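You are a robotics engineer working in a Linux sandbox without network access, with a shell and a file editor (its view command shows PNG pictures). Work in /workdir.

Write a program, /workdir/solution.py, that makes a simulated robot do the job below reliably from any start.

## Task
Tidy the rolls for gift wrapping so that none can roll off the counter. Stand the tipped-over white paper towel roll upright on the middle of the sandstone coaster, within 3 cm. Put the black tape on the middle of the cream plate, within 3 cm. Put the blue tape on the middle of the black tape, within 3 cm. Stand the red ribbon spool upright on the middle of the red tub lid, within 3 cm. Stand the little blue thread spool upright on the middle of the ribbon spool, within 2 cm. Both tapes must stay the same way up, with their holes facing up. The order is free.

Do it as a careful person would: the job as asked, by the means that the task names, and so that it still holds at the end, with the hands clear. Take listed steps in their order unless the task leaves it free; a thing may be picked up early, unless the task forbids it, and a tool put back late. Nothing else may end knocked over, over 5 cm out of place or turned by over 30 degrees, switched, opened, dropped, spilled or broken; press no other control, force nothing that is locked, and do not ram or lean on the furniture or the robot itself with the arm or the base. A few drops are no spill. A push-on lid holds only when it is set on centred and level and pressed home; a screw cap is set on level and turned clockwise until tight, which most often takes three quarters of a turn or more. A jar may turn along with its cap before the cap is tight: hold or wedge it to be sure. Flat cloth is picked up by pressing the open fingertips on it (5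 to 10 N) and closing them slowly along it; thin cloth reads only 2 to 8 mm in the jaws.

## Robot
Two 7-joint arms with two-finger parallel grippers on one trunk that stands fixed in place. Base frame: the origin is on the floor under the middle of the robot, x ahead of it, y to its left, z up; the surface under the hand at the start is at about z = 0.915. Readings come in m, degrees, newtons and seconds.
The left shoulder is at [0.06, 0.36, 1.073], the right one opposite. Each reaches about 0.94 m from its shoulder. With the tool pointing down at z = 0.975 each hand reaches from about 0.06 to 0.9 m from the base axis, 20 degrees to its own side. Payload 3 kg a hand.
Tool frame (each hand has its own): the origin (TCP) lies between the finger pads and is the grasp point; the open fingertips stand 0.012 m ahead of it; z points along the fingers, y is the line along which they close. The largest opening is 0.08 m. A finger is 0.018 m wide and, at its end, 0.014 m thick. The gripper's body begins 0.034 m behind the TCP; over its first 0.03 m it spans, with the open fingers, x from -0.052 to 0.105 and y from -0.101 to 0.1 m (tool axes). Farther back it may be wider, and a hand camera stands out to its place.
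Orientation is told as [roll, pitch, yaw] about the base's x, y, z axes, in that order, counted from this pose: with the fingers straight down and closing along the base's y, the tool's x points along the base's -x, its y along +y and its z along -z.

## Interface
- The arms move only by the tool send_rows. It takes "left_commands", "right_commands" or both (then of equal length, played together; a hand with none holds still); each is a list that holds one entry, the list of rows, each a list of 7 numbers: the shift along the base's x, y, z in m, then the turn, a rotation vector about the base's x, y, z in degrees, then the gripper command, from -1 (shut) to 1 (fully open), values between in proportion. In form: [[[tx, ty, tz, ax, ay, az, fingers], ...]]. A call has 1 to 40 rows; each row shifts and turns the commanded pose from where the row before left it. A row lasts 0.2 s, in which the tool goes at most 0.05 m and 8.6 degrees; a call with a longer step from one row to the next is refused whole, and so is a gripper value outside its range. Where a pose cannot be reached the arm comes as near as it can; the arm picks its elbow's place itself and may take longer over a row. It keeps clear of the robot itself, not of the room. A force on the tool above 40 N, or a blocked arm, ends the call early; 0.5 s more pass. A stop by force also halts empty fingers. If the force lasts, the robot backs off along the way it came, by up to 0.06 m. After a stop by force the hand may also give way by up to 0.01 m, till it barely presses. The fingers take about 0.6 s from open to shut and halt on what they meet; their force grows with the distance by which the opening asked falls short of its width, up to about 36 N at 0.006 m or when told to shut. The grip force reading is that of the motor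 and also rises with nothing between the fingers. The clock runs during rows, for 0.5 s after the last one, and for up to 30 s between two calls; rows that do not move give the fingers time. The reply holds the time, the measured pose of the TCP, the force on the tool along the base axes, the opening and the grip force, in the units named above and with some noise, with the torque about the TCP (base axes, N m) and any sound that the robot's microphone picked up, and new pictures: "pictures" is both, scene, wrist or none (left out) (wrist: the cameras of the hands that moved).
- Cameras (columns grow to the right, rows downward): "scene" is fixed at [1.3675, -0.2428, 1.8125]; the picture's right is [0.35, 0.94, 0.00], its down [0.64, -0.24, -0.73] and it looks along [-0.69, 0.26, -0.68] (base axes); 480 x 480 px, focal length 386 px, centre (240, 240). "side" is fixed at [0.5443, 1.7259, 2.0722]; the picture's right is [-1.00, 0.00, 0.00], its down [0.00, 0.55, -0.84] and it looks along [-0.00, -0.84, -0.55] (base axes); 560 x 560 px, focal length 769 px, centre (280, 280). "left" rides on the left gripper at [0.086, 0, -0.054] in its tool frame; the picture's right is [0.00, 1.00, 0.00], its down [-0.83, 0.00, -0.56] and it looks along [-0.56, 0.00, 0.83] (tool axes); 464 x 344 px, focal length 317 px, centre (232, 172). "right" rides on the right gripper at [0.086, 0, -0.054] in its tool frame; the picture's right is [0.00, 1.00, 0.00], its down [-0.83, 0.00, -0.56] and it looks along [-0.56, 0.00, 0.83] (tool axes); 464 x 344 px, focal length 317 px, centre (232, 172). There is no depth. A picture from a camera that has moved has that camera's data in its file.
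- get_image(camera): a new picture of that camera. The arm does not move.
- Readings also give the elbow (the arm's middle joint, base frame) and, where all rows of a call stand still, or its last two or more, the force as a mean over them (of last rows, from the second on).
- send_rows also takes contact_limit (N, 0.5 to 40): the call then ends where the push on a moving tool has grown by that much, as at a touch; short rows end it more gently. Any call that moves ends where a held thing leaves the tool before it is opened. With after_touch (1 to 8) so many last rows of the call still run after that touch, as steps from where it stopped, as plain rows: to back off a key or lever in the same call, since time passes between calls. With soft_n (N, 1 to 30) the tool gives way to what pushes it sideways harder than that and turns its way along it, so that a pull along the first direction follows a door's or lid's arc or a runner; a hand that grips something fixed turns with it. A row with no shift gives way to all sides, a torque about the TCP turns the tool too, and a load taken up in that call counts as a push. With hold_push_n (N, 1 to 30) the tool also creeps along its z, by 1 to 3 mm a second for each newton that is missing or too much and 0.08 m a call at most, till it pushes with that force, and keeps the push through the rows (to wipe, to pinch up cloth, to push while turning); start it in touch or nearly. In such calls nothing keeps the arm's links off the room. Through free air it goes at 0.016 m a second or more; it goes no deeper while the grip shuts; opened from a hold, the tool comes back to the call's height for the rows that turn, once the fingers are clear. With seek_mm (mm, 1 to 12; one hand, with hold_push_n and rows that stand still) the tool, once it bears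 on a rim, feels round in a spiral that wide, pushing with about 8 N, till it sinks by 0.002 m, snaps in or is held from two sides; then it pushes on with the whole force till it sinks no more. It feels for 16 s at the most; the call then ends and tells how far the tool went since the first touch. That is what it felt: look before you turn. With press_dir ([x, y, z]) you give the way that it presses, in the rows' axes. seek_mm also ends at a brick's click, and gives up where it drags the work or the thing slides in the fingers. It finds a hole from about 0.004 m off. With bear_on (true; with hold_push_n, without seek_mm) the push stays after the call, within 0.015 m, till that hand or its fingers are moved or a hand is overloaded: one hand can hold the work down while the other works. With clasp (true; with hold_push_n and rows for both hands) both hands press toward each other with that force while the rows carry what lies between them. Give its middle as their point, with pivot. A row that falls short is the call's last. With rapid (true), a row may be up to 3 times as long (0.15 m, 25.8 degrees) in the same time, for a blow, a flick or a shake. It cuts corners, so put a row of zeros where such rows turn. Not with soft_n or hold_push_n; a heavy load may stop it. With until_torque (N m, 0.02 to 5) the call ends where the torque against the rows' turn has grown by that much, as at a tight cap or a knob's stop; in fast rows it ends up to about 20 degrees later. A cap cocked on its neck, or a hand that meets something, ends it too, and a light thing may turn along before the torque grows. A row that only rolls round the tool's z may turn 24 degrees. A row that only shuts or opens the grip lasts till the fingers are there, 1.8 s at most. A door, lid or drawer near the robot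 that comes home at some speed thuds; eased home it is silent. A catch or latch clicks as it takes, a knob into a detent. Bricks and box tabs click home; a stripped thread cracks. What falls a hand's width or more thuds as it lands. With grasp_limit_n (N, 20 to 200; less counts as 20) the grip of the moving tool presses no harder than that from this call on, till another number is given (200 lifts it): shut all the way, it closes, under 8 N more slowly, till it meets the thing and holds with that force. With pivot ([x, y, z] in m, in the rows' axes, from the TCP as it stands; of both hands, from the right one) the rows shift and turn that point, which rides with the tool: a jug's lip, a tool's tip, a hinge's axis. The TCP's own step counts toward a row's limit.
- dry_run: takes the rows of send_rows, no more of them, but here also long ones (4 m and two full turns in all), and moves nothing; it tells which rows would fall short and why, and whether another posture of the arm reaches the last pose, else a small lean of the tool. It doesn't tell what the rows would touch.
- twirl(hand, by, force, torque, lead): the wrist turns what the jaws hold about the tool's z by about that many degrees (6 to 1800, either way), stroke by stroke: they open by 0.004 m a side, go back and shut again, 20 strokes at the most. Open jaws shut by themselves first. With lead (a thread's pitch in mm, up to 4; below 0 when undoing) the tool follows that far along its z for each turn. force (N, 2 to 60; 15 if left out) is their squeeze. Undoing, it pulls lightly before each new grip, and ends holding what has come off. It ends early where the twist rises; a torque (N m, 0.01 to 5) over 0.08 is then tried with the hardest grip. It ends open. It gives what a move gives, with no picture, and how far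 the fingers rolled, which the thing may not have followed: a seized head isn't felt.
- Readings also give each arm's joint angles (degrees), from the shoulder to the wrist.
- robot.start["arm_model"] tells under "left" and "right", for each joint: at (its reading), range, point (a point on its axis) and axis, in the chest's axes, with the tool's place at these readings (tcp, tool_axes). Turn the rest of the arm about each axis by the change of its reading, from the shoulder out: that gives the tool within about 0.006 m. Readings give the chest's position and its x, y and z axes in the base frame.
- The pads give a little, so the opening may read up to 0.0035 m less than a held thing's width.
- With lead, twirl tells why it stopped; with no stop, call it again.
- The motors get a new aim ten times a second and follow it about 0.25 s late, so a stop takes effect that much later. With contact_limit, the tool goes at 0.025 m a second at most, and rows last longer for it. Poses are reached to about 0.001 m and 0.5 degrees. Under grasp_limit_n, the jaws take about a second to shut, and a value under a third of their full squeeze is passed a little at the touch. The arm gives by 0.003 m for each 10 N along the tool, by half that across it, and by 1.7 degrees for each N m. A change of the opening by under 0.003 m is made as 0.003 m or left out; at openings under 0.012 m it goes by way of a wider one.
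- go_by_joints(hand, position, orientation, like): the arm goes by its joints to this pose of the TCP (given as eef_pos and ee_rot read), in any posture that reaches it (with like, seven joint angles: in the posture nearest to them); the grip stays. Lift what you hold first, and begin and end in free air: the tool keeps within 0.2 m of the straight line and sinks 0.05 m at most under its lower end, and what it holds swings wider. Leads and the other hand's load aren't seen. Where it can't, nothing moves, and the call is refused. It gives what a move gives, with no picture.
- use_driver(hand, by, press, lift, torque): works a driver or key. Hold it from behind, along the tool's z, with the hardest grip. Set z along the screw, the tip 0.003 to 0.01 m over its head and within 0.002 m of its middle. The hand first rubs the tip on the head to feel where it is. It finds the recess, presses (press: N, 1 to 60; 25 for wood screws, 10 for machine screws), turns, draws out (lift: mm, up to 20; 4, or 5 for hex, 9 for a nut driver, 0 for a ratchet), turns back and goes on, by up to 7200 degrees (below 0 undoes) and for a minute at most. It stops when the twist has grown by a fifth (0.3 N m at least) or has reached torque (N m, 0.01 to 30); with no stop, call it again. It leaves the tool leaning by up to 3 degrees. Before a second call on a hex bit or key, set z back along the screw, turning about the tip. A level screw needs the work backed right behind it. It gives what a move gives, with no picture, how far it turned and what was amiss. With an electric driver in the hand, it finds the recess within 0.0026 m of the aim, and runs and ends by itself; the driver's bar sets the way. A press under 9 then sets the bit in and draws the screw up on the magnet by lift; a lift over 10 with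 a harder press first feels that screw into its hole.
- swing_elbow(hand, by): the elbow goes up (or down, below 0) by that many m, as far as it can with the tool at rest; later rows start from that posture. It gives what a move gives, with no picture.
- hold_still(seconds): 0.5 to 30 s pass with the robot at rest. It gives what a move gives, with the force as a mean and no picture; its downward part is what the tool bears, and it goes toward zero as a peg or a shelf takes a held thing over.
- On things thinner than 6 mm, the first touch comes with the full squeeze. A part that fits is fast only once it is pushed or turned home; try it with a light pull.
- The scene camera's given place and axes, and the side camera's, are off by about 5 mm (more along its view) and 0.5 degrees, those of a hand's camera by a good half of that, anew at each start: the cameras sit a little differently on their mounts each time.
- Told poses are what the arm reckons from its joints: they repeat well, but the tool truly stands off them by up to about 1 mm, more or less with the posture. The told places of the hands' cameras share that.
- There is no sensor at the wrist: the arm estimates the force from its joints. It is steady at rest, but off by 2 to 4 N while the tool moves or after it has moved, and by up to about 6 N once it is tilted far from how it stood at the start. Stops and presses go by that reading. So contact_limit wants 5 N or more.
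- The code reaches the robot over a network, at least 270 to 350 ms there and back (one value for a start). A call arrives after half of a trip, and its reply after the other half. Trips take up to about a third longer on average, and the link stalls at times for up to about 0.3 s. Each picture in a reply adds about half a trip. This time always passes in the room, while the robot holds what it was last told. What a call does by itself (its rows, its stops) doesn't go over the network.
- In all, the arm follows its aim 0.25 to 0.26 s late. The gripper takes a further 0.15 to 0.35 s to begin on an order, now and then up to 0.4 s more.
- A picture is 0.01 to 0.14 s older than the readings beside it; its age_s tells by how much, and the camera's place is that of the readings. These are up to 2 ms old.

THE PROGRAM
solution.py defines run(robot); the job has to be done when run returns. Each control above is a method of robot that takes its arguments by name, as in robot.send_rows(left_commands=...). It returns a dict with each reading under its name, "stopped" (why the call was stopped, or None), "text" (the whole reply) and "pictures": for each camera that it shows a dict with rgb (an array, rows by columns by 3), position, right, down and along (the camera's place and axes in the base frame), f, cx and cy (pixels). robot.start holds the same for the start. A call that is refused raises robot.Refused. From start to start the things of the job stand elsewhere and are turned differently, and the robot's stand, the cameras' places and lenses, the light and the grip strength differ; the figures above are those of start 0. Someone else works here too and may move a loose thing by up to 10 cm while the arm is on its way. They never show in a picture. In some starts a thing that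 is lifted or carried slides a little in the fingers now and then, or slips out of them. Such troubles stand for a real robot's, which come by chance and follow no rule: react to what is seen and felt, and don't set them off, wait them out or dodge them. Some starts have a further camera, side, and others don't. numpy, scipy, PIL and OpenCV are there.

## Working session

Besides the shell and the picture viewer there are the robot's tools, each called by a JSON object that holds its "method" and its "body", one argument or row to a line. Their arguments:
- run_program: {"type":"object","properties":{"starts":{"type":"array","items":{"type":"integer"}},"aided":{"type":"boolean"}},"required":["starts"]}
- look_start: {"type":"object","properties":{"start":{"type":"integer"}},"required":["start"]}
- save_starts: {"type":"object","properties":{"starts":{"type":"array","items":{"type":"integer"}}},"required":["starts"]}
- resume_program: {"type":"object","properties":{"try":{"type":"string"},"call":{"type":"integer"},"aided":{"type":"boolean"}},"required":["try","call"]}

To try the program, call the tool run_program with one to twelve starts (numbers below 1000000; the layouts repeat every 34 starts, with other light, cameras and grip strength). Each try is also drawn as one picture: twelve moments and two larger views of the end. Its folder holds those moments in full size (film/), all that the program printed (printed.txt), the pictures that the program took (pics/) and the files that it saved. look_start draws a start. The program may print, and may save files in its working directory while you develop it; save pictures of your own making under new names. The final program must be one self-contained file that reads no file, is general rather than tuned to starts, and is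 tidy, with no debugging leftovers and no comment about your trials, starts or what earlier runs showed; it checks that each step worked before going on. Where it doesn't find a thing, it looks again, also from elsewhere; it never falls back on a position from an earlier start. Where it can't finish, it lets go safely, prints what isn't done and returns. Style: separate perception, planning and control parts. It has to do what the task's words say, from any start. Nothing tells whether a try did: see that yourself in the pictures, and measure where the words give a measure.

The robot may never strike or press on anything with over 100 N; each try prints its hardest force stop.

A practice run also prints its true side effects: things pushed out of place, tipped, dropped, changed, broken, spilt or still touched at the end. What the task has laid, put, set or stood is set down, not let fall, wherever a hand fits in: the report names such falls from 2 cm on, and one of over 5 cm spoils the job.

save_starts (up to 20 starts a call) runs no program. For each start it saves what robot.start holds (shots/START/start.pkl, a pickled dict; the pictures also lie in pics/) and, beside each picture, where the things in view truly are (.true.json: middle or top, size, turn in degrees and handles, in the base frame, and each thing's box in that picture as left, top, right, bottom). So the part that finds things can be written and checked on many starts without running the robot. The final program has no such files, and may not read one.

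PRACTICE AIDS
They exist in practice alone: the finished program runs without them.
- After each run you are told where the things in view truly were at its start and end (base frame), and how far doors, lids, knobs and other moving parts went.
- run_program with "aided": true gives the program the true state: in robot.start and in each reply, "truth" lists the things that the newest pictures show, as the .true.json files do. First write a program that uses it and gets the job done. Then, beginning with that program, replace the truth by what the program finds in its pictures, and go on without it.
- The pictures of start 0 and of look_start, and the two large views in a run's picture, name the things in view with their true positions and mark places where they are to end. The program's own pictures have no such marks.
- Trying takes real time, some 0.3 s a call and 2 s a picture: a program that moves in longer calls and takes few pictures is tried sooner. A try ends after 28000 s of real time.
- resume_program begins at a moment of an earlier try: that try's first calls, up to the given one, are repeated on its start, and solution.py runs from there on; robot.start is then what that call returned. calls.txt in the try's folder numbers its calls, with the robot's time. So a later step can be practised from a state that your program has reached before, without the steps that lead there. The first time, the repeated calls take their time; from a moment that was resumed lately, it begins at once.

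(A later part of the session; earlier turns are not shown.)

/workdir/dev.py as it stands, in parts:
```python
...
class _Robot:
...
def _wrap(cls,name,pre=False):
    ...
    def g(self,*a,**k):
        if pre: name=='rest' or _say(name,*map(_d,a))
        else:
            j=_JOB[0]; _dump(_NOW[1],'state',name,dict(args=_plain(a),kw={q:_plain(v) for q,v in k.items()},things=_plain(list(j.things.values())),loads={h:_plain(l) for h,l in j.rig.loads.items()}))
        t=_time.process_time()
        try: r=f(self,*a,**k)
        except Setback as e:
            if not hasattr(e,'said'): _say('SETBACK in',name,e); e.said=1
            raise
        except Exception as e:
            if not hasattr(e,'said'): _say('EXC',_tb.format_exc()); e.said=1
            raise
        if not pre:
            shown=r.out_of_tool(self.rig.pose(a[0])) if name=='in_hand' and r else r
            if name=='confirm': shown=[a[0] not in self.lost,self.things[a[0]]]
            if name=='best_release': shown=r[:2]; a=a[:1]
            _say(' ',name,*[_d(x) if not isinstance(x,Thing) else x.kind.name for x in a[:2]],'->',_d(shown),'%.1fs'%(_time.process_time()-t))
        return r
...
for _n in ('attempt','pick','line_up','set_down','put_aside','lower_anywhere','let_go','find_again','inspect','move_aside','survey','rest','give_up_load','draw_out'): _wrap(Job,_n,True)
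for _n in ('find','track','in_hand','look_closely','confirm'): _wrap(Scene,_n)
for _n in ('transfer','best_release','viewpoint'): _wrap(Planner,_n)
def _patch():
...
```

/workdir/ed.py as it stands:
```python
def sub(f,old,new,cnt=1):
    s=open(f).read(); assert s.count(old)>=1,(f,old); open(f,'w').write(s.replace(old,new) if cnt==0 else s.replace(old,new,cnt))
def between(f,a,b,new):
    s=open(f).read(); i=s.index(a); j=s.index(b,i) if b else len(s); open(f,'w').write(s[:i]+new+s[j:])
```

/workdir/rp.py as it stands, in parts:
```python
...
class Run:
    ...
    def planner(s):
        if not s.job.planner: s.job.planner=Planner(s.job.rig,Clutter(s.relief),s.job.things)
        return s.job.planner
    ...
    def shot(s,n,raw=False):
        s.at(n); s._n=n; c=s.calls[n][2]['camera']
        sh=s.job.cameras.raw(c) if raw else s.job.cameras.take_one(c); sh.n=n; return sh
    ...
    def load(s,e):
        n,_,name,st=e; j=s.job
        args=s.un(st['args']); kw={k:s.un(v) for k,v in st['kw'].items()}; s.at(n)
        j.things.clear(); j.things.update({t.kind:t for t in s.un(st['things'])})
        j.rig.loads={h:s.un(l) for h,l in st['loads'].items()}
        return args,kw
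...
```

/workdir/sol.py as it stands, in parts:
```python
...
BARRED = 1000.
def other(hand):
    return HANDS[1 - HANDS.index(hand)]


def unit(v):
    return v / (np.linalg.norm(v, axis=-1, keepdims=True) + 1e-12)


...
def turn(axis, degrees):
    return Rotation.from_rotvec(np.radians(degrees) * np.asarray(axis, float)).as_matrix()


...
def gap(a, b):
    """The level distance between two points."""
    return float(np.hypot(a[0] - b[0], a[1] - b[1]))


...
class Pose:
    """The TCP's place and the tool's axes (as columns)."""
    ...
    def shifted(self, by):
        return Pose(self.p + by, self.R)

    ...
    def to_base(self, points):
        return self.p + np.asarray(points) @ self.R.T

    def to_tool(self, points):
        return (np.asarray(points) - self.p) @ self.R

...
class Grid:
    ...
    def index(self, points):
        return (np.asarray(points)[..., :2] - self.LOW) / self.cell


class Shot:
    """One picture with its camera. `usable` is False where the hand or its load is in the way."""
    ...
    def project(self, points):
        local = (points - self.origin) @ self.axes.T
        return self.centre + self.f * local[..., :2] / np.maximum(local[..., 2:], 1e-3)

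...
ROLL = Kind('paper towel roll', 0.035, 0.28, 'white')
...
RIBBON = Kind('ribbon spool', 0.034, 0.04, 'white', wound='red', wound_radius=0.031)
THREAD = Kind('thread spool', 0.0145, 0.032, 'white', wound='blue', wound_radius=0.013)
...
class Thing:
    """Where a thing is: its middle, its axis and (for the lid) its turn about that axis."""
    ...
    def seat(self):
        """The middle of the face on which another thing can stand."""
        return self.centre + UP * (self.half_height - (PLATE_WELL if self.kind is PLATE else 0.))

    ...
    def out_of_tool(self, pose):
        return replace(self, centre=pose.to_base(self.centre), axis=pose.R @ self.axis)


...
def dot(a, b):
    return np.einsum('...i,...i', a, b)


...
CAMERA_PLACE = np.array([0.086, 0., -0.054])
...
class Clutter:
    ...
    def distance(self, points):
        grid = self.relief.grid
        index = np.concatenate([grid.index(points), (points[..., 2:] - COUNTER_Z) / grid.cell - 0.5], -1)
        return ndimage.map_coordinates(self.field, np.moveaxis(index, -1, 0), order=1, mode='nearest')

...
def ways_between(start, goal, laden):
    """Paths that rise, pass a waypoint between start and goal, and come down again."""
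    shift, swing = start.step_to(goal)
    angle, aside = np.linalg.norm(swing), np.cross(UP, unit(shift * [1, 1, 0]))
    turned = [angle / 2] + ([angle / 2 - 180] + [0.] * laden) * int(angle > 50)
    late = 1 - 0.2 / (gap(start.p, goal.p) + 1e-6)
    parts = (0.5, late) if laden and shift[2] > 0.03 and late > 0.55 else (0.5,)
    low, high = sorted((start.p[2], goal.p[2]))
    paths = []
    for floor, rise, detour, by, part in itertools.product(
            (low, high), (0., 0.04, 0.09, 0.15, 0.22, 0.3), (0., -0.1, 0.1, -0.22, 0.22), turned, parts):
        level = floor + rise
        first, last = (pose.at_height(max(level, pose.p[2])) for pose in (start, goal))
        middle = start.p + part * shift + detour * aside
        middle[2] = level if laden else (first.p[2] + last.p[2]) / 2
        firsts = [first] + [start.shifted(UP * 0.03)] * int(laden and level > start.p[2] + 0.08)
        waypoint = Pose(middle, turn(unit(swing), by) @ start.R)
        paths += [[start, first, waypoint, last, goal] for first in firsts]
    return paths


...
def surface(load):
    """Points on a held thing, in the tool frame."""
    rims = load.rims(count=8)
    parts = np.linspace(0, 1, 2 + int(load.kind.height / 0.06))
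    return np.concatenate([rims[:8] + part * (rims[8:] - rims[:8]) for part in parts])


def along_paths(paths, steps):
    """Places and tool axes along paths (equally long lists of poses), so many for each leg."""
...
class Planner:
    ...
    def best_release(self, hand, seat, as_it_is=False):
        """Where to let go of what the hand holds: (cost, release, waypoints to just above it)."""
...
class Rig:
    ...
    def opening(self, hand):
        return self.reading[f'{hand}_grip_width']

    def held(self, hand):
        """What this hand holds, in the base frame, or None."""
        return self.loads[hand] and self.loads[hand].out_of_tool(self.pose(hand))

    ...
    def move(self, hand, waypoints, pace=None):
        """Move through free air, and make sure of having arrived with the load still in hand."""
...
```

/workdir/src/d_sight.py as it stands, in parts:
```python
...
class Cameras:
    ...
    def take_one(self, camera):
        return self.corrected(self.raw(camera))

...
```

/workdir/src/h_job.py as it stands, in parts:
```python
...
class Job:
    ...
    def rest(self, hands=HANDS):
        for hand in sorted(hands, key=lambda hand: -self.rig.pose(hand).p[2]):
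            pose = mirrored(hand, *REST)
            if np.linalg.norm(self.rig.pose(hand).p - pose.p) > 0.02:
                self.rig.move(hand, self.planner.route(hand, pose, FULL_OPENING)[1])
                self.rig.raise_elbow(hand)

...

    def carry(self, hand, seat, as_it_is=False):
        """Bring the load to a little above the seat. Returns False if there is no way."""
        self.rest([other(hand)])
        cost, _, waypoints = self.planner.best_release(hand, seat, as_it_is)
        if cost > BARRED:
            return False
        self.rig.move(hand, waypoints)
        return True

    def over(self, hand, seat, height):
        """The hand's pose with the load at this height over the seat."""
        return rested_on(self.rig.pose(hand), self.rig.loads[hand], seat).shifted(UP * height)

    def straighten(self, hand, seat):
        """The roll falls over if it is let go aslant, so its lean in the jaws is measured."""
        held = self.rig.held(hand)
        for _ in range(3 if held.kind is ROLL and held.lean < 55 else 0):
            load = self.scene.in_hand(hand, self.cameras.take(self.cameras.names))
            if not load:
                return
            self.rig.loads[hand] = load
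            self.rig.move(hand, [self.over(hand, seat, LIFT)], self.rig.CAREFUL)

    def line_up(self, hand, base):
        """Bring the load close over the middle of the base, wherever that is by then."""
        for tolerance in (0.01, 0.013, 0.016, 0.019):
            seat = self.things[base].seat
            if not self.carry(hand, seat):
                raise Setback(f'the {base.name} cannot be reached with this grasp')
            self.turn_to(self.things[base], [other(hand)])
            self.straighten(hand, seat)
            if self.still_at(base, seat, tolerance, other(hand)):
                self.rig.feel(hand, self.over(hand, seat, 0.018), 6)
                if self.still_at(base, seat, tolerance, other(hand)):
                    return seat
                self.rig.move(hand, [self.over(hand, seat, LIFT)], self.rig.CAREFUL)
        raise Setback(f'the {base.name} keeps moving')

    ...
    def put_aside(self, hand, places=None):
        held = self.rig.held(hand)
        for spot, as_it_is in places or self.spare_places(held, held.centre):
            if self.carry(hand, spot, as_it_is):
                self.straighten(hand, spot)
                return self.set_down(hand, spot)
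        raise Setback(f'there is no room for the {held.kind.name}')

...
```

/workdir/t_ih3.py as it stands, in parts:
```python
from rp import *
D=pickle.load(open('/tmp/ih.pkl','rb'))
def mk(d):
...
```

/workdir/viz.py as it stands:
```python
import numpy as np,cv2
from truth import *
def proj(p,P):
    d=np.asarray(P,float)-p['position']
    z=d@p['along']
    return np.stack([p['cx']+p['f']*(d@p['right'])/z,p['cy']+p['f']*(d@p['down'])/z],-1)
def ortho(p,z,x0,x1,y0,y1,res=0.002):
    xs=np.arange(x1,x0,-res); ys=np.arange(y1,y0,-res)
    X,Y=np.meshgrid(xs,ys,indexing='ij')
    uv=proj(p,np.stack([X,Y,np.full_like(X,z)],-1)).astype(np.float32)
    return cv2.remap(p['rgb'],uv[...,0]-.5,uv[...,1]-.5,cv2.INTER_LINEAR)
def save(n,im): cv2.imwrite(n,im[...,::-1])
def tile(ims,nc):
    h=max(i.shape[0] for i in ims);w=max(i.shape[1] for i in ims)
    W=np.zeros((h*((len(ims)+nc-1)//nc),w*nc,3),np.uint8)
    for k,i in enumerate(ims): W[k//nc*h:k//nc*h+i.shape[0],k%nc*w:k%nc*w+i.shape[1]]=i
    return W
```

View /workdir/v.png

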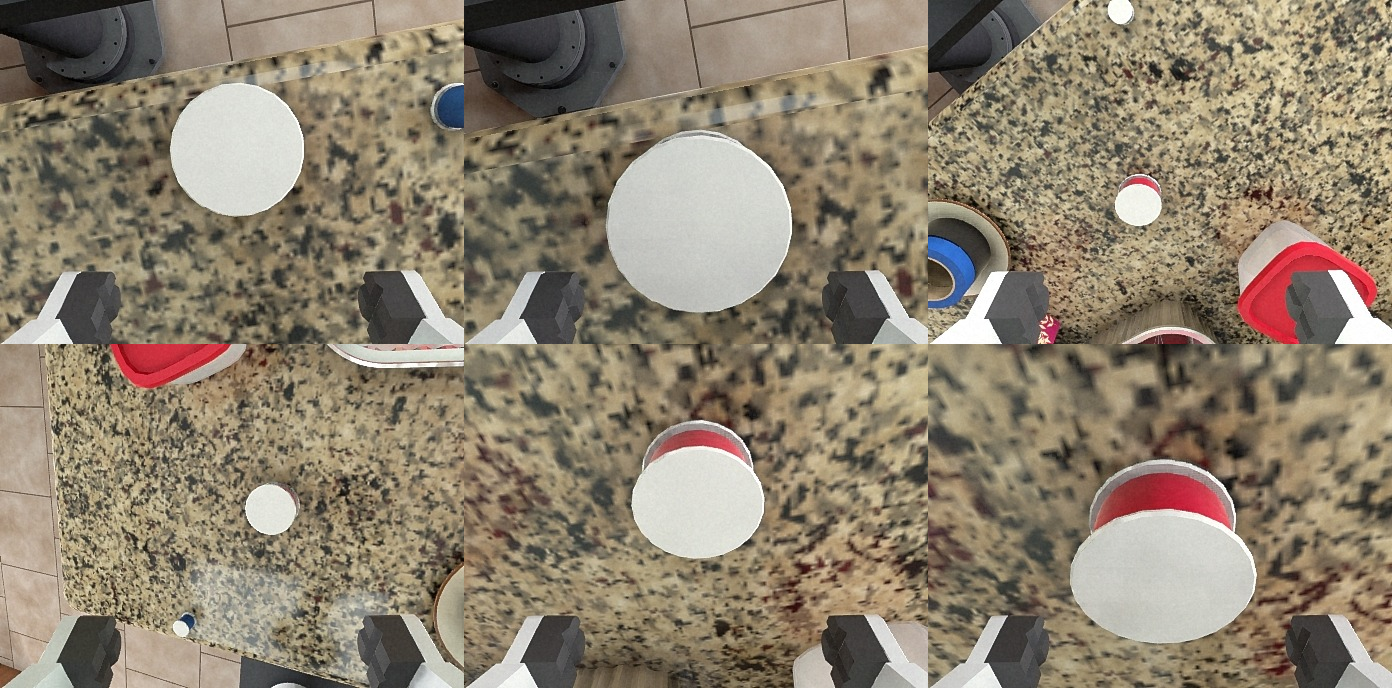

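```bash
cd /workdir && cat > t_ih4.py <<'EOF'
from rp import *
import time
D=pickle.load(open('/tmp/ih.pkl','rb'))
def mk(d):
    s=Shot.__new__(Shot); vars(s).update(d); return s

def edge_along(shot, first, second):
    """How clearly the lines through pairs of pixels bound something plain that lies toward the picture's middle."""
    rows = np.linspace(5, 245, 31)
    slope = (second[:, :1] - first[:, :1]) / (second[:, 1:] - first[:, 1:])
    columns = first[:, :1] + slope * (rows - first[:, 1:])
    inward = np.sign(shot.centre[0] - columns)
    image = np.sqrt(cv2.GaussianBlur(shot.rgb.astype(np.float32), (0, 0), 1.))
    rows = np.broadcast_to(rows, columns.shape)
    outside, rim, inside = (cv2.remap(image, np.dstack([columns + by * inward, rows]).astype(np.float32), None, cv2.INTER_LINEAR, borderMode=cv2.BORDER_REPLICATE) for by in (-2, 2, 6))
    steps = [np.tanh(np.linalg.norm(rim - beside, axis=2) / K) for beside in (outside, inside)]
    return (steps[0] - steps[1]).mean(axis=1)
K=float(sys.argv[1]); A=float(sys.argv[2])
def in_hand(shot,pose,load,opening):
    deeper = np.cross(load.axis, [0, 1, 0]); deeper*=np.sign(deeper@(load.centre-CAMERA_PLACE))
    grid = np.meshgrid(np.arange(-24, 24.1, 0.5), np.arange(-0.012, 0.025, 0.0005), indexing='ij')
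    tilts, depths = (x.reshape(-1, 1) for x in grid)
    turns = Rotation.from_rotvec(tilts * [0, 1, 0], degrees=True)
    centres, axes = turns.apply(load.centre + depths * deeper), turns.apply(load.axis)
    to_eye = CAMERA_PLACE - centres
    to_eye -= axes * dot(to_eye, axes)[:, None]
    cosine2 = np.minimum(load.kind.radius ** 2 / dot(to_eye, to_eye), 1)[:, None]
    near = centres - axes * dot(centres, axes)[:, None] + cosine2 * to_eye
    scores = 0
    for side in (-1, 1):
        flank = near + side * np.sqrt(1 - cosine2) * [0, opening / 2 + A, 0]
        clear = edge_along(shot, *(shot.project(pose.to_base(flank + by * axes)) for by in (-0.01, 0.01)))
        scores = scores + ndimage.maximum_filter1d(clear.reshape(grid[0].shape), 5, axis=1) + 0.2*clear.reshape(grid[0].shape)
    k=np.argmax(scores); far=np.abs(tilts[:,0]-tilts[k,0])>3
    return tilts[k,0],depths[k,0],scores.max(),scores.ravel()[far].max(),centres[k],axes[k]
E=[]
for d in D:
    if d['n']==187 and d['st']=='133': continue
    sh=[mk(s) for s in d['shots'] if s['camera']==d['hand']][0]
    pose=Pose(*d['pose']); L=Thing(ROLL,*d['load'])
    r=Run.__new__(Run)
    t=time.time()
    w=d.get('w',0.0545)
    tilt,depth,s,s2,c,ax=in_hand(sh,pose,L,w)
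    T=Thing(ROLL,c,ax).out_of_tool(pose); tt=d['truth']['tilt']; tt=min(tt,180-tt)
    err=(c-pose.to_tool(d['truth']['centre']))*1000
    E.append((T.lean-tt,err[2],s,s-s2))
    if len(sys.argv)>3 or abs(T.lean-tt)>1.5 or s<0.9 or tt>2 or abs(err[2])>4: print(d['run'],d['st'],'tilt %.1f depth %.1f score %.2f other %.2f lean %.1f true %d'%(tilt,depth*1000,s,s2,T.lean,tt),np.round(err),'%.2f'%(time.time()-t))
E=np.array(E); print(E.mean(0),E.std(0),E.min(0),E.max(0))
EOF
python3 t_ih4.py 0.5 0.001; python3 t_ih4.py 1.0 0.001;  python3 t_ih4.py 0.25 0.001
```

```text
007 15 tilt 2.0 depth 1.5 score 0.81 other 0.80 lean 2.2 true 0 [-3. -0. -0.] 0.04
007 17 tilt -1.5 depth 2.5 score 0.94 other 0.77 lean 1.4 true 0 [-7. -0.  5.] 0.04
008 17 tilt -8.0 depth 10.0 score 1.17 other 1.13 lean 7.8 true 7 [-8.  1. -0.] 0.04
008 26 tilt 7.0 depth 3.0 score 0.86 other 0.33 lean 6.8 true 7 [ 3. -0. -3.] 0.04
008 27 tilt 0.5 depth -1.5 score 0.89 other 0.42 lean 0.2 true 0 [ 2. -0. -1.] 0.04
008 29 tilt 0.5 depth 0.5 score 0.79 other 0.51 lean 0.2 true 1 [ 1. -1.  2.] 0.04
008 29 tilt 3.5 depth 6.0 score 0.91 other 0.74 lean 3.4 true 1 [6. 1. 1.] 0.04
008 32 tilt 1.5 depth 3.5 score 0.98 other 0.54 lean 1.4 true 2 [-2. -1.  5.] 0.04
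009 23 tilt -4.0 depth 4.0 score 1.29 other 1.04 lean 4.2 true 4 [-1. -1.  2.] 0.04
009 23 tilt -3.5 depth 5.0 score 1.28 other 0.94 lean 3.6 true 4 [-0. -1.  3.] 0.04
009 23 tilt -3.5 depth 5.0 score 1.22 other 0.91 lean 3.6 true 4 [-1. -1.  2.] 0.04
009 23 tilt -3.0 depth 6.5 score 1.23 other 0.98 lean 3.1 true 4 [-0. -1.  4.] 0.05
009 23 tilt -3.0 depth 6.5 score 1.43 other 1.15 lean 3.0 true 4 [-1. -0.  4.] 0.04
009 23 tilt -4.0 depth -1.0 score 1.04 other 0.87 lean 4.1 true 1 [-6. -1.  0.] 0.04
009 30 tilt -1.0 depth -0.5 score 0.79 other 0.50 lean 1.2 true 0 [-1.  0.  0.] 0.04
009 31 tilt 0.0 depth -3.0 score 0.59 other 0.29 lean 0.1 true 0 [-0.  0. -3.] 0.04
009 36 tilt 1.0 depth -1.0 score 0.48 other 0.41 lean 1.2 true 0 [1. 0. 0.] 0.04
009 38 tilt -1.0 depth -2.0 score 0.57 other 0.34 lean 1.0 true 0 [-2.  1. -2.] 0.04
012 43 tilt -1.5 depth -2.0 score 0.57 other 0.42 lean 2.0 true 1 [-2. -1. -0.] 0.04
012 44 tilt 0.0 depth -3.5 score 0.63 other 0.38 lean 0.2 true 0 [ 1. -1. -3.] 0.04
012 46 tilt 1.0 depth 1.5 score 0.80 other 0.50 lean 0.9 true 0 [2. 0. 2.] 0.04
012 57 tilt -10.5 depth -3.5 score 0.95 other 0.72 lean 10.5 true 9 [-6.  1. -4.] 0.04
012 69 tilt -0.5 depth -2.5 score 0.46 other 0.30 lean 0.6 true 0 [-1.  1. -1.] 0.05
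012 73 tilt 0.0 depth -1.0 score 0.87 other 0.46 lean 0.3 true 0 [-1.  0. -0.] 0.04
013 116 tilt 0.0 depth -3.0 score 0.66 other 0.34 lean 0.5 true 0 [-2.  1. -0.] 0.04
013 117 tilt 1.5 depth 2.5 score 1.06 other 0.69 lean 1.6 true 0 [-0.  1.  0.] 0.04
013 118 tilt 0.5 depth 5.0 score 0.96 other 0.47 lean 0.2 true 0 [ 1. -0.  5.] 0.04
013 119 tilt 0.0 depth -5.0 score 0.76 other 0.55 lean 0.5 true 1 [ 1.  1. -4.] 0.04
013 121 tilt 1.0 depth -2.5 score 0.64 other 0.38 lean 1.0 true 0 [ 1. -1. -2.] 0.04
013 122 tilt 0.5 depth 23.0 score 0.45 other 0.34 lean 0.2 true 0 [ 5.  0. 23.] 0.04
013 124 tilt -2.5 depth 1.5 score 0.93 other 0.60 lean 2.0 true 1 [-0. -1.  5.] 0.04
013 127 tilt -0.5 depth -0.5 score 0.52 other 0.37 lean 0.9 true 0 [-1.  0. -0.] 0.04
013 128 tilt -16.0 depth 14.0 score 0.48 other 0.43 lean 16.3 true 0 [-4.  1. 15.] 0.04
017 130 tilt -0.5 depth 0.5 score 0.67 other 0.41 lean 0.5 true 0 [-1.  2.  2.] 0.04
017 131 tilt -1.0 depth -4.0 score 0.55 other 0.40 lean 1.2 true 0 [-1. -0. -3.] 0.04
017 132 tilt -1.0 depth -3.0 score 0.52 other 0.45 lean 0.9 true 0 [ 2.  0. -2.] 0.04
017 133 tilt 0.0 depth 3.0 score 0.76 other 0.41 lean 0.3 true 1 [4. 0. 3.] 0.04
[0.625 1.38  1.034 0.373] [1.981 3.692 0.327 0.194] [-0.996 -3.99   0.447  0.008] [16.299 23.307  1.744  0.88 ]
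007 15 tilt -2.0 depth 3.5 score 0.97 other 0.97 lean 1.8 true 0 [-4. -0.  4.] 0.04
007 17 tilt -1.0 depth 2.5 score 0.98 other 0.75 lean 1.0 true 0 [-7. -0.  4.] 0.04
008 17 tilt -6.5 depth 11.5 score 1.12 other 0.97 lean 6.3 true 7 [-8.  1. -0.] 0.04
008 26 tilt 7.0 depth 3.0 score 0.99 other 0.39 lean 6.8 true 7 [ 3. -0. -3.] 0.04
008 29 tilt 0.5 depth 0.5 score 0.89 other 0.50 lean 0.2 true 1 [ 1. -1.  2.] 0.04
008 29 tilt 3.5 depth 5.5 score 0.95 other 0.88 lean 3.4 true 1 [7. 1. 1.] 0.04
008 32 tilt 0.5 depth 2.0 score 1.03 other 0.73 lean 0.4 true 2 [-2. -1.  3.] 0.04
009 23 tilt -3.0 depth 4.5 score 1.63 other 1.32 lean 3.2 true 4 [-1. -1.  2.] 0.04
009 23 tilt -3.0 depth 4.5 score 1.62 other 1.38 lean 3.1 true 4 [ 0. -1.  2.] 0.04
009 23 tilt -4.0 depth 4.0 score 1.54 other 1.20 lean 4.1 true 4 [-1. -1.  2.] 0.04
009 23 tilt -4.0 depth 4.0 score 1.42 other 1.11 lean 4.1 true 4 [-0. -1.  2.] 0.04
009 23 tilt -3.5 depth 5.0 score 1.69 other 1.21 lean 3.5 true 4 [-1. -0.  3.] 0.04
009 23 tilt -4.0 depth -1.0 score 1.14 other 1.01 lean 4.1 true 1 [-6. -1.  0.] 0.04
009 30 tilt -0.5 depth 0.0 score 0.88 other 0.37 lean 0.7 true 0 [-1.  0.  1.] 0.04
009 31 tilt 0.5 depth -2.5 score 0.70 other 0.38 lean 0.5 true 0 [-0.  0. -2.] 0.04
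009 36 tilt 0.0 depth -2.5 score 0.52 other 0.36 lean 0.3 true 0 [ 1.  0. -1.] 0.04
009 38 tilt -1.0 depth -2.0 score 0.60 other 0.33 lean 1.0 true 0 [-2.  1. -2.] 0.04
012 43 tilt 0.0 depth -0.5 score 0.71 other 0.40 lean 0.7 true 1 [-1. -1.  1.] 0.04
012 44 tilt 0.0 depth -3.5 score 0.77 other 0.51 lean 0.2 true 0 [ 1. -1. -3.] 0.04
012 57 tilt -10.5 depth -4.0 score 1.08 other 0.93 lean 10.5 true 9 [-6.  1. -4.] 0.04
012 69 tilt 1.0 depth -4.5 score 0.48 other 0.32 lean 0.9 true 0 [-1.  1. -3.] 0.04
013 116 tilt 0.0 depth -3.0 score 0.82 other 0.40 lean 0.5 true 0 [-2.  1. -0.] 0.04
013 117 tilt 1.5 depth 2.5 score 1.28 other 0.87 lean 1.6 true 0 [-0.  1.  0.] 0.04
013 118 tilt 0.5 depth 5.0 score 1.07 other 0.48 lean 0.2 true 0 [ 1. -0.  5.] 0.04
013 119 tilt -1.5 depth 2.5 score 0.83 other 0.68 lean 1.0 true 1 [-0.  1.  4.] 0.04
013 121 tilt 1.0 depth -2.5 score 0.78 other 0.37 lean 1.0 true 0 [ 1. -1. -2.] 0.04
013 122 tilt -0.5 depth -2.5 score 0.47 other 0.44 lean 0.8 true 0 [ 2.  0. -2.] 0.04
013 124 tilt -2.0 depth 2.0 score 0.88 other 0.73 lean 1.5 true 1 [-0. -1.  5.] 0.04
013 127 tilt -0.5 depth -0.5 score 0.56 other 0.42 lean 0.9 true 0 [-1.  0. -0.] 0.04
013 128 tilt 0.5 depth 1.0 score 0.47 other 0.47 lean 0.2 true 0 [-0.  1.  2.] 0.04
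017 130 tilt -0.5 depth 0.5 score 0.68 other 0.37 lean 0.5 true 0 [-1.  2.  2.] 0.04
017 131 tilt -0.5 depth -4.0 score 0.62 other 0.39 lean 0.8 true 0 [-1. -0. -3.] 0.04
017 132 tilt -1.0 depth -3.0 score 0.67 other 0.57 lean 0.9 true 0 [ 2.  0. -2.] 0.04
017 133 tilt 1.5 depth 0.0 score 0.77 other 0.49 lean 1.3 true 1 [ 4.  0. -0.] 0.04
[0.338 0.719 1.163 0.437] [0.779 2.046 0.382 0.242] [-1.645 -4.469  0.469  0.003] [3.105 5.46  1.995 1.117]
007 13 tilt -0.5 depth -2.0 score 0.85 other 0.44 lean 0.6 true 0 [-10.  -0.   0.] 0.05
007 15 tilt 2.5 depth 3.0 score 0.56 other 0.53 lean 2.7 true 0 [-3. -0.  1.] 0.04
007 17 tilt -1.0 depth 3.0 score 0.80 other 0.59 lean 1.0 true 0 [-7. -0.  5.] 0.04
007 22 tilt 1.5 depth 4.0 score 1.18 other 0.87 lean 1.6 true 0 [-2. -1.  5.] 0.04
008 17 tilt -6.0 depth 12.5 score 1.03 other 0.95 lean 5.8 true 7 [-8.  1.  0.] 0.04
008 22 tilt 0.5 depth 0.0 score 0.75 other 0.38 lean 0.3 true 0 [ 1. -0.  1.] 0.04
008 24 tilt -0.5 depth -2.0 score 0.84 other 0.52 lean 0.7 true 0 [ 2. -0. -2.] 0.04
008 26 tilt 7.0 depth 3.0 score 0.60 other 0.36 lean 6.8 true 7 [ 3. -0. -3.] 0.04
008 27 tilt 0.5 depth -1.5 score 0.72 other 0.34 lean 0.2 true 0 [ 2. -0. -1.] 0.04
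008 29 tilt 0.0 depth 0.0 score 0.62 other 0.42 lean 0.3 true 1 [ 0. -1.  1.] 0.04
008 29 tilt 3.5 depth 6.5 score 0.74 other 0.58 lean 3.4 true 1 [6. 1. 1.] 0.04
008 30 tilt 1.5 depth 4.0 score 1.10 other 0.76 lean 1.8 true 0 [-3.  0.  4.] 0.04
008 32 tilt 1.5 depth 3.5 score 0.82 other 0.50 lean 1.4 true 2 [-2. -1.  5.] 0.04
009 23 tilt -4.5 depth 4.5 score 0.94 other 0.73 lean 4.7 true 4 [-1. -1.  3.] 0.04
009 23 tilt -4.0 depth 5.5 score 1.02 other 0.81 lean 4.1 true 4 [-1. -1.  3.] 0.04
009 23 tilt -4.0 depth 5.0 score 0.84 other 0.69 lean 4.1 true 4 [-1. -1.  3.] 0.04
009 23 tilt -3.0 depth 6.5 score 1.02 other 0.82 lean 3.1 true 4 [-0. -1.  4.] 0.04
009 23 tilt -3.5 depth 6.0 score 1.32 other 0.96 lean 3.5 true 4 [-1. -0.  3.] 0.04
009 23 tilt -3.5 depth 0.0 score 0.86 other 0.66 lean 3.6 true 1 [-6. -1.  0.] 0.04
009 25 tilt 0.5 depth -0.5 score 0.74 other 0.56 lean 0.1 true 0 [-1.  1.  0.] 0.04
009 30 tilt 1.0 depth 2.0 score 0.62 other 0.43 lean 0.8 true 0 [-0.  0.  4.] 0.04
009 31 tilt 0.0 depth -3.0 score 0.39 other 0.28 lean 0.1 true 0 [-0.  0. -3.] 0.04
009 33 tilt 1.5 depth -1.5 score 0.68 other 0.49 lean 1.8 true 0 [-1.  1. -2.] 0.04
009 34 tilt 0.0 depth 0.0 score 0.88 other 0.38 lean 0.0 true 0 [-3.  1.  1.] 0.04
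009 36 tilt -16.0 depth -11.5 score 0.44 other 0.38 lean 15.9 true 0 [  1.   0. -10.] 0.04
009 38 tilt -1.0 depth -2.0 score 0.51 other 0.39 lean 1.0 true 0 [-2.  1. -2.] 0.04
012 40 tilt 1.5 depth 3.0 score 1.02 other 0.64 lean 1.8 true 0 [-2.  0.  2.] 0.04
012 41 tilt 0.5 depth -1.0 score 0.80 other 0.39 lean 0.4 true 0 [ 1.  0. -0.] 0.04
012 42 tilt -0.5 depth 2.0 score 0.89 other 0.58 lean 1.0 true 1 [ 2. -1.  3.] 0.04
012 43 tilt -20.0 depth -2.5 score 0.41 other 0.38 lean 20.4 true 1 [-3. -1. -1.] 0.04
012 44 tilt 1.5 depth -1.0 score 0.53 other 0.39 lean 1.3 true 0 [ 1. -1.  0.] 0.04
012 45 tilt 1.0 depth -0.5 score 0.62 other 0.42 lean 1.4 true 1 [ 1.  0. -1.] 0.04
012 46 tilt 0.5 depth 1.0 score 0.70 other 0.43 lean 0.4 true 0 [2. 0. 2.] 0.04
012 47 tilt -1.0 depth 1.0 score 0.66 other 0.40 lean 1.1 true 1 [ 2. -0. -1.] 0.04
012 57 tilt -10.5 depth -3.5 score 0.66 other 0.54 lean 10.5 true 9 [-6.  1. -4.] 0.04
012 68 tilt -0.5 depth -1.0 score 0.78 other 0.39 lean 0.5 true 0 [-2.  0.  0.] 0.04
012 69 tilt 0.5 depth 0.0 score 0.40 other 0.33 lean 0.4 true 0 [0. 1. 1.] 0.04
012 73 tilt 1.0 depth 0.5 score 0.76 other 0.45 lean 1.0 true 0 [-1.  0.  1.] 0.04
013 116 tilt -1.0 depth -3.0 score 0.47 other 0.32 lean 1.3 true 0 [-2.  1. -0.] 0.04
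013 117 tilt 1.5 depth 3.0 score 0.84 other 0.56 lean 1.6 true 0 [-1.  1.  1.] 0.04
013 118 tilt 0.0 depth 4.5 score 0.75 other 0.43 lean 0.3 true 0 [ 0. -0.  5.] 0.04
013 119 tilt 0.5 depth -4.5 score 0.75 other 0.51 lean 1.0 true 1 [ 1.  1. -3.] 0.04
013 121 tilt 1.0 depth -2.5 score 0.40 other 0.39 lean 1.0 true 0 [ 1. -1. -2.] 0.04
013 122 tilt 0.0 depth 22.5 score 0.41 other 0.34 lean 0.3 true 0 [ 5.  0. 23.] 0.04
013 123 tilt 0.5 depth 6.0 score 0.81 other 0.63 lean 0.6 true 0 [1. 2. 8.] 0.04
013 124 tilt -1.5 depth 3.0 score 0.79 other 0.56 lean 1.0 true 1 [-0. -1.  5.] 0.04
013 127 tilt -0.5 depth -0.5 score 0.38 other 0.33 lean 0.9 true 0 [-1.  0. -0.] 0.04
013 128 tilt -16.0 depth 14.0 score 0.38 other 0.38 lean 16.3 true 0 [-4.  1. 15.] 0.04
017 130 tilt -1.0 depth 0.0 score 0.64 other 0.44 lean 1.0 true 0 [-1.  2.  1.] 0.04
017 131 tilt -1.0 depth -4.5 score 0.43 other 0.35 lean 1.2 true 0 [-1. -0. -4.] 0.04
017 132 tilt -22.0 depth 12.5 score 0.57 other 0.42 lean 21.9 true 0 [-5.  0.  4.] 0.04
017 133 tilt 0.0 depth 3.0 score 0.71 other 0.46 lean 0.3 true 1 [4. 0. 3.] 0.04
017 133 tilt -2.0 depth 3.0 score 0.87 other 0.54 lean 2.0 true 2 [-5.  0.  2.] 0.04
017 135 tilt 0.0 depth 4.5 score 0.73 other 0.70 lean 0.2 true 0 [-2. -0.  5.] 0.04
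017 138 tilt 1.0 depth 0.5 score 0.76 other 0.35 lean 1.1 true 0 [-2. -0.  1.] 0.05
017 140 tilt 0.5 depth 2.5 score 0.83 other 0.43 lean 0.3 true 0 [1. 0. 3.] 0.04
017 156 tilt 0.0 depth 3.0 score 0.79 other 0.61 lean 0.3 true 0 [2. 1. 3.] 0.04
[1.451 1.553 0.819 0.263] [4.127 3.92  0.252 0.147] [ -1.197 -10.179   0.382   0.006] [21.9   22.657  1.316  0.635]
```

```bash
cd /workdir && cat ed.py && cat > e1.py <<'EOF'
from ed import *
s=open('src/d_sight.py').read()
s=s[:s.index('\n    def in_hand(')]+'''

def edge_along(shot, first, second):
    """How clearly lines through pairs of pixels bound something plain in the middle of the picture."""
    rows = np.tile(np.linspace(5, 245, 31), (len(first), 1))
    step = second - first
    columns = first[:, :1] + step[:, :1] / step[:, 1:] * (rows - first[:, 1:])
    inward = np.sign(shot.centre[0] - columns)
    image = np.sqrt(cv2.GaussianBlur(shot.rgb.astype(np.float32), (0, 0), 1.))
    outside, rim, inside = (cv2.remap(image, np.dstack([columns + by * inward, rows]).astype(np.float32),
                                      None, cv2.INTER_LINEAR, borderMode=cv2.BORDER_REPLICATE)
                            for by in (-2, 2, 6))
    edge, grain = (np.tanh(np.linalg.norm(rim - beside, axis=2)) for beside in (outside, inside))
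    return (edge - grain).mean(axis=1)


def turned_in_jaws(shot, pose, roll, opening):
    """The held roll as its two flanks show it to the hand's camera, if it has clearly turned. Else None."""
    deeper = np.cross(roll.axis, [0, 1, 0])
    deeper *= np.sign(deeper @ (roll.centre - CAMERA_PLACE))
    tilts, depths = np.meshgrid(np.arange(-24, 24.1, 0.5), np.arange(-0.012, 0.025, 0.0005), indexing='ij')
    turns = Rotation.from_rotvec(tilts.reshape(-1, 1) * [0, 1, 0], degrees=True)
    centres, axes = turns.apply(roll.centre + depths.reshape(-1, 1) * deeper), turns.apply(roll.axis)
    between_jaws, to_eye = (v - axes * dot(v, axes)[:, None] for v in (centres, CAMERA_PLACE - centres))
    part = np.minimum(ROLL.radius ** 2 / dot(to_eye, to_eye), 1)[:, None]
    scores = -0.008 * np.abs(tilts)
    for side in (-1, 1):
        flank = between_jaws + part * to_eye + side * np.sqrt(1 - part) * [0, opening / 2 + 0.001, 0]
        ends = [shot.project(pose.to_base(flank + by * axes)) for by in (-0.01, 0.01)]
        clear = edge_along(shot, *ends).reshape(tilts.shape)
        scores += ndimage.maximum_filter1d(clear, 5, axis=1) + 0.2 * clear
    best = np.argmax(scores)
    if scores.flat[best] > 0.65 and abs(tilts.flat[best]) > 4:
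        return Thing(ROLL, centres[best], axes[best])
    return None
'''
open('src/d_sight.py','w').write(s)
between('src/h_job.py','    def carry(','    def over(','''    def has_turned(self, hand):
        """Whether a held roll, which falls over if it is let go aslant, is seen to sit otherwise now."""
        rig, load = self.rig, self.rig.loads[hand]
        if load.kind is ROLL:
            seen = turned_in_jaws(self.cameras.take_one(hand), rig.pose(hand), load, rig.opening(hand))
            rig.loads[hand] = seen or load
        return rig.loads[hand] is not load

    def carry(self, hand, seat, as_it_is=False):
        """Bring the load to a little above the seat. Returns False if there is no way."""
        self.rest([other(hand)])
        for look_after in (True, True, False):
            cost, _, waypoints = self.planner.best_release(hand, seat, as_it_is)
            if cost > BARRED:
                return False
            self.rig.move(hand, waypoints)
            if not (look_after and self.has_turned(hand)):
                return True

''')
between('src/h_job.py','    def straighten(','    def line_up(','')
sub('src/h_job.py','            self.straighten(hand, seat)\n','')
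sub('src/h_job.py','                self.straighten(hand, spot)\n','')
sub('dev.py',"('find','track','in_hand','look_closely','confirm')","('find','track','look_closely','confirm')")
sub('dev.py',"for _n in ('transfer',","_wrap(Job,'has_turned')\nfor _n in ('transfer',")
sub('dev.py',"            shown=r.out_of_tool(self.rig.pose(a[0])) if name=='in_hand' and r else r\n","            shown=[r,self.rig.held(a[0])] if name=='has_turned' else r\n")
EOF
python3 e1.py && sh build.sh dev && grep -n "CAMERA_PLACE =" -r src && sed -n '/def has_turned/,/def set_down/p' src/h_job.py; cat > t_ih5.py <<'EOF'
from rp import *
D=pickle.load(open('/tmp/ih.pkl','rb'))
def mk(d):
    s=Shot.__new__(Shot); vars(s).update(d); return s
miss=0;n=0
for d in D:
    if d['n']==187 and d['st']=='133': continue
    sh=[mk(s) for s in d['shots'] if s['camera']==d['hand']][0]
    pose=Pose(*d['pose']); L=Thing(ROLL,*d['load']); tt=d['truth']['tilt']; tt=min(tt,180-tt)
    f=turned_in_jaws(sh,pose,L,0.0545)
    if f or tt>2: print(d['run'],d['st'],tt,f and round(f.out_of_tool(pose).lean,1))
    if tt<2:
      for a in (-15,-8,8,15):
        T=turn([0,1,0],a); f=turned_in_jaws(sh,pose,Thing(ROLL,T@L.centre,T@L.axis),0.0545); n+=1
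        if not f: miss+=1
        elif f.out_of_tool(pose).lean>3.5: print('bad',d['run'],d['st'],a,f.out_of_tool(pose).lean)
print(miss,n)
EOF
python3 t_ih5.py; cat t_route.py
```

```text
def sub(f,old,new,cnt=1):
    s=open(f).read(); assert s.count(old)>=1,(f,old); open(f,'w').write(s.replace(old,new) if cnt==0 else s.replace(old,new,cnt))
def between(f,a,b,new):
    s=open(f).read(); i=s.index(a); j=s.index(b,i) if b else len(s); open(f,'w').write(s[:i]+new+s[j:])
src/e_arm.py:8:CAMERA_PLACE = np.array([0.086, 0., -0.054])
    def has_turned(self, hand):
        """Whether a held roll, which falls over if it is let go aslant, is seen to sit otherwise now."""
        rig, load = self.rig, self.rig.loads[hand]
        if load.kind is ROLL:
            seen = turned_in_jaws(self.cameras.take_one(hand), rig.pose(hand), load, rig.opening(hand))
            rig.loads[hand] = seen or load
        return rig.loads[hand] is not load

    def carry(self, hand, seat, as_it_is=False):
        """Bring the load to a little above the seat. Returns False if there is no way."""
        self.rest([other(hand)])
        for look_after in (True, True, False):
            cost, _, waypoints = self.planner.best_release(hand, seat, as_it_is)
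            if cost > BARRED:
                return False
            self.rig.move(hand, waypoints)
            if not (look_after and self.has_turned(hand)):
                return True

    def over(self, hand, seat, height):
        """The hand's pose with the load at this height over the seat."""
        return rested_on(self.rig.pose(hand), self.rig.loads[hand], seat).shifted(UP * height)

    def line_up(self, hand, base):
        """Bring the load close over the middle of the base, wherever that is by then."""
        for tolerance in (0.01, 0.013, 0.016, 0.019):
            seat = self.things[base].seat
            if not self.carry(hand, seat):
                raise Setback(f'the {base.name} cannot be reached with this grasp')
            self.turn_to(self.things[base], [other(hand)])
            if self.still_at(base, seat, tolerance, other(hand)):
                self.rig.feel(hand, self.over(hand, seat, 0.018), 6)
                if self.still_at(base, seat, tolerance, other(hand)):
                    return seat
                self.rig.move(hand, [self.over(hand, seat, LIFT)], self.rig.CAREFUL)
        raise Setback(f'the {base.name} keeps moving')

    def set_down(self, hand, seat):
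008 17 7 5.3
008 26 7 6.8
009 23 4 None
009 23 4 None
009 23 4 None
009 23 4 None
009 23 4 None
bad 009 23 -15 4.104734093252022
bad 009 23 8 4.1047340932522
bad 009 23 15 4.104734093252111
012 57 9 10.5
49 256
from rp import *
def brk(P,hand,way,load,opening=None,q=None,start=None):
    rig=P.rig; arm=rig.arms[hand]; start=start or rig.pose(hand); q=rig.posture(hand) if q is None else q
    pl,tu=along_paths([[start]+way],(3,9,9,3)); Q,m=arm.follow(q[None],pl,tu); Q=Q[0]
    c,r=arm.balls(Q,opening or rig.opening(hand)); oc,orr=rig.balls(other(hand))
    f=lambda x,k=1000:' '.join('%4.0f'%min(v*k,999) for v in x)
    print('  way',[ (tuple((w.p*1000).astype(int).tolist())) for w in way])
    print('  strain',f(arm.strain(Q),1)); print('  miss  ',f(m[0])); print('  q4    ',f(np.degrees(Q[:,3]),1));print('  q1    ',f(np.degrees(Q[:,0]),1))
    print('  clut  ',f((P.clutter.distance(c)-r).min(1)))
    print('  oarm  ',f((np.linalg.norm(c[:,:,None]-oc,axis=3)-r[:,None]-orr).min((1,2))))
    if load:
        pts=pl[0][:,None]+surface(load)@tu[0].swapaxes(1,2)
        print('  Lclut ',f(P.clutter.distance(pts).min(1))); print('  Lz    ',f(pts[...,2].min(1)-.915))
if __name__=='__main__':
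  for st,n in ((23,177),(25,156),(26,None),(29,173),(30,171)):
    r=Run('008',st); P=r.planner()
    e=[e for e in r.states if e[2]=='best_release' and e[3]['args'][1][1]==ROLL.name][0]
    (hand,load,seat,op),_=r.load(e)
    opts=sorted(P.releases(hand,[(P.rig.pose(hand),P.rig.posture(hand),load)],seat,op),key=lambda o:o[0])
    c,way,_=P.route(hand,opts[0][2].shifted(UP*LIFT),P.rig.opening(hand),load)
    print(st,[round(o[0]) for o in opts[:5]],'route',round(c)); brk(P,hand,way,load)
```

```bash
cd /workdir && cp sol.py sol_old.py && cat > e2.py <<'EOF'
from ed import *
sub('src/h_job.py','''        """Whether a held roll, which falls over if it is let go aslant, is seen to sit otherwise now."""''','''        """Whether a roll that is held from the side has turned in the jaws. Aslant, it would fall over."""''')
sub('src/h_job.py','if load.kind is ROLL:','if load.kind is ROLL and abs(load.axis[0]) > 0.9:')
sub('src/f_plan.py','''        paths += [[start, first, waypoint, last, goal] for first in firsts]
''','''        lasts = [last] + [goal.shifted(0.11 * unit((middle - goal.p) * [1, 1, 0]))] * int(
            laden and level < goal.p[2] - 0.03 and gap(middle, goal.p) > 0.15)
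        paths += [[start, first, waypoint, last, goal] for first in firsts for last in lasts]
''')
sub('src/f_plan.py','''    """Paths that rise, pass a waypoint between start and goal, and come down again."""''','''    """Paths that rise, pass a waypoint and come down again. With a load they may also rise late."""''')
EOF
python3 e2.py && sh build.sh dev && cat > t_low.py <<'EOF'
from rp import *
import time,sol_old
from t_mc import true_room,true_gap
new=S.ways_between; old=lambda s,g,l:[[Pose(p.p,p.R) for p in path] for path in sol_old.ways_between(sol_old.Pose(s.p,s.R),sol_old.Pose(g.p,g.R),l)]
for run,st in [('017',x) for x in (125,129,130,131,132,134,135,138)]:
    r=Run(run,st); P=r.planner()
    for e in [e for e in r.states if e[2]=='best_release']:
        (hand,seat,*rest),_=r.load(e); load=P.rig.loads[hand]
        if load.kind not in (RIBBON,THREAD): continue
        out=[]
        for f in (old,new):
            S.ways_between=f; t=time.time(); c,rel,way=P.best_release(hand,seat)
            pl,tu=along_paths([[P.rig.pose(hand)]+way],(20,20,20,20)); L=np.linalg.norm(np.diff(pl[0],axis=0),axis=1)
            pts=pl[0][:,None]+surface(load)@tu[0].swapaxes(1,2); z=pts[1:,:,2].min(1)-.915
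            d=np.array([[gap(p,seat)] for p in pl[0][1:]])[:,0]
            out.append('c%.1f len %.2f meanz %.3f high %.2f clut %.3f %.1fs'%(c,L.sum(),(z*L).sum()/L.sum(),L[(z>0.08)&(d>0.06)].sum(),P.clutter.distance(pts).min(),time.time()-t))
        print(st,load.kind.name[:6],' | '.join(out))
EOF
sed -n 1,12p t_mc.py | cut -c1-150; grep -n "__main__" t_mc.py; python3 t_low.py
```

```text
"""Move things to random free places and see whether there is a plan, and how near it truly comes."""
from rp import *
def true_room(r):
    up=[t for n,e in r.calls.items() if n<20 for t in (lambda tr:tr['things'] if isinstance(tr,dict) else tr or [])(e[3].get('truth')) if t['name']=='
    o=np.array([up[0],up[1],0])
    def box(p,c,s,yaw):
        q=np.abs((p-c)@turn(UP,yaw))-np.array(s)/2
        return np.linalg.norm(np.maximum(q,0),axis=-1)+np.minimum(q.max(axis=-1),0)
    def d(p):
        out=[box(p,o+[0,0,1.118],[.121,.121,.133],-72),box(p,o+[0,0,1.174],[.128,.128,.028],-72),box(p,o+[-.004,-.004,.981],[.121,.121,.133],-81),box(
        q=np.abs(p[...,:2]-(o[:2]+[.222,.066]))-[.066,.173]
        rr=np.linalg.norm(np.maximum(q,0),axis=-1)+np.minimum(q.max(axis=-1),0)-.08
25:if __name__=='__main__':
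125 ribbon c8.0 len 0.43 meanz 0.131 high 0.33 clut 0.096 3.3s | c8.0 len 0.43 meanz 0.131 high 0.33 clut 0.096 3.6s
125 thread c7.5 len 0.29 meanz 0.151 high 0.20 clut 0.121 1.1s | c7.5 len 0.29 meanz 0.151 high 0.20 clut 0.121 1.2s
129 ribbon c8.6 len 0.51 meanz 0.128 high 0.41 clut 0.116 6.8s | c8.6 len 0.51 meanz 0.128 high 0.41 clut 0.116 7.7s
129 ribbon c7.0 len 0.31 meanz 0.128 high 0.23 clut 0.099 1.2s | c7.0 len 0.31 meanz 0.128 high 0.23 clut 0.099 1.3s
129 thread c10.6 len 0.51 meanz 0.157 high 0.41 clut 0.157 7.1s | c9.3 len 0.52 meanz 0.107 high 0.19 clut 0.157 7.8s
130 ribbon c9.2 len 0.54 meanz 0.129 high 0.45 clut 0.150 5.9s | c9.2 len 0.54 meanz 0.129 high 0.45 clut 0.150 6.3s
130 thread c9.7 len 0.42 meanz 0.157 high 0.33 clut 0.171 1.1s | c8.7 len 0.45 meanz 0.111 high 0.18 clut 0.171 1.3s
131 ribbon c8.4 len 0.48 meanz 0.131 high 0.38 clut 0.093 2.8s | c8.4 len 0.48 meanz 0.131 high 0.38 clut 0.093 3.1s
131 thread c9.9 len 0.46 meanz 0.158 high 0.36 clut 0.119 3.3s | c8.9 len 0.48 meanz 0.109 high 0.18 clut 0.120 3.9s
132 ribbon c9.1 len 0.50 meanz 0.130 high 0.41 clut 0.071 6.7s | c9.1 len 0.50 meanz 0.130 high 0.41 clut 0.071 7.4s
132 thread c8.9 len 0.36 meanz 0.155 high 0.27 clut 0.100 1.2s | c8.5 len 0.44 meanz 0.112 high 0.18 clut 0.100 1.3s
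134 ribbon c7.7 len 0.44 meanz 0.130 high 0.34 clut 0.112 3.0s | c7.7 len 0.44 meanz 0.130 high 0.34 clut 0.112 3.2s
134 thread c9.9 len 0.50 meanz 0.157 high 0.41 clut 0.130 6.9s | c8.7 len 0.52 meanz 0.107 high 0.20 clut 0.131 8.0s
135 ribbon c7.5 len 0.37 meanz 0.130 high 0.28 clut 0.106 1.6s | c7.5 len 0.37 meanz 0.130 high 0.28 clut 0.106 1.7s
135 thread c8.8 len 0.42 meanz 0.157 high 0.33 clut 0.130 2.4s | c8.1 len 0.49 meanz 0.108 high 0.19 clut 0.130 2.9s
138 ribbon c8.5 len 0.49 meanz 0.129 high 0.40 clut 0.043 5.6s | c8.5 len 0.49 meanz 0.129 high 0.40 clut 0.043 6.2s
138 thread c11.0 len 0.57 meanz 0.155 high 0.47 clut 0.073 6.4s | c9.5 len 0.58 meanz 0.104 high 0.21 clut 0.073 7.4s
```

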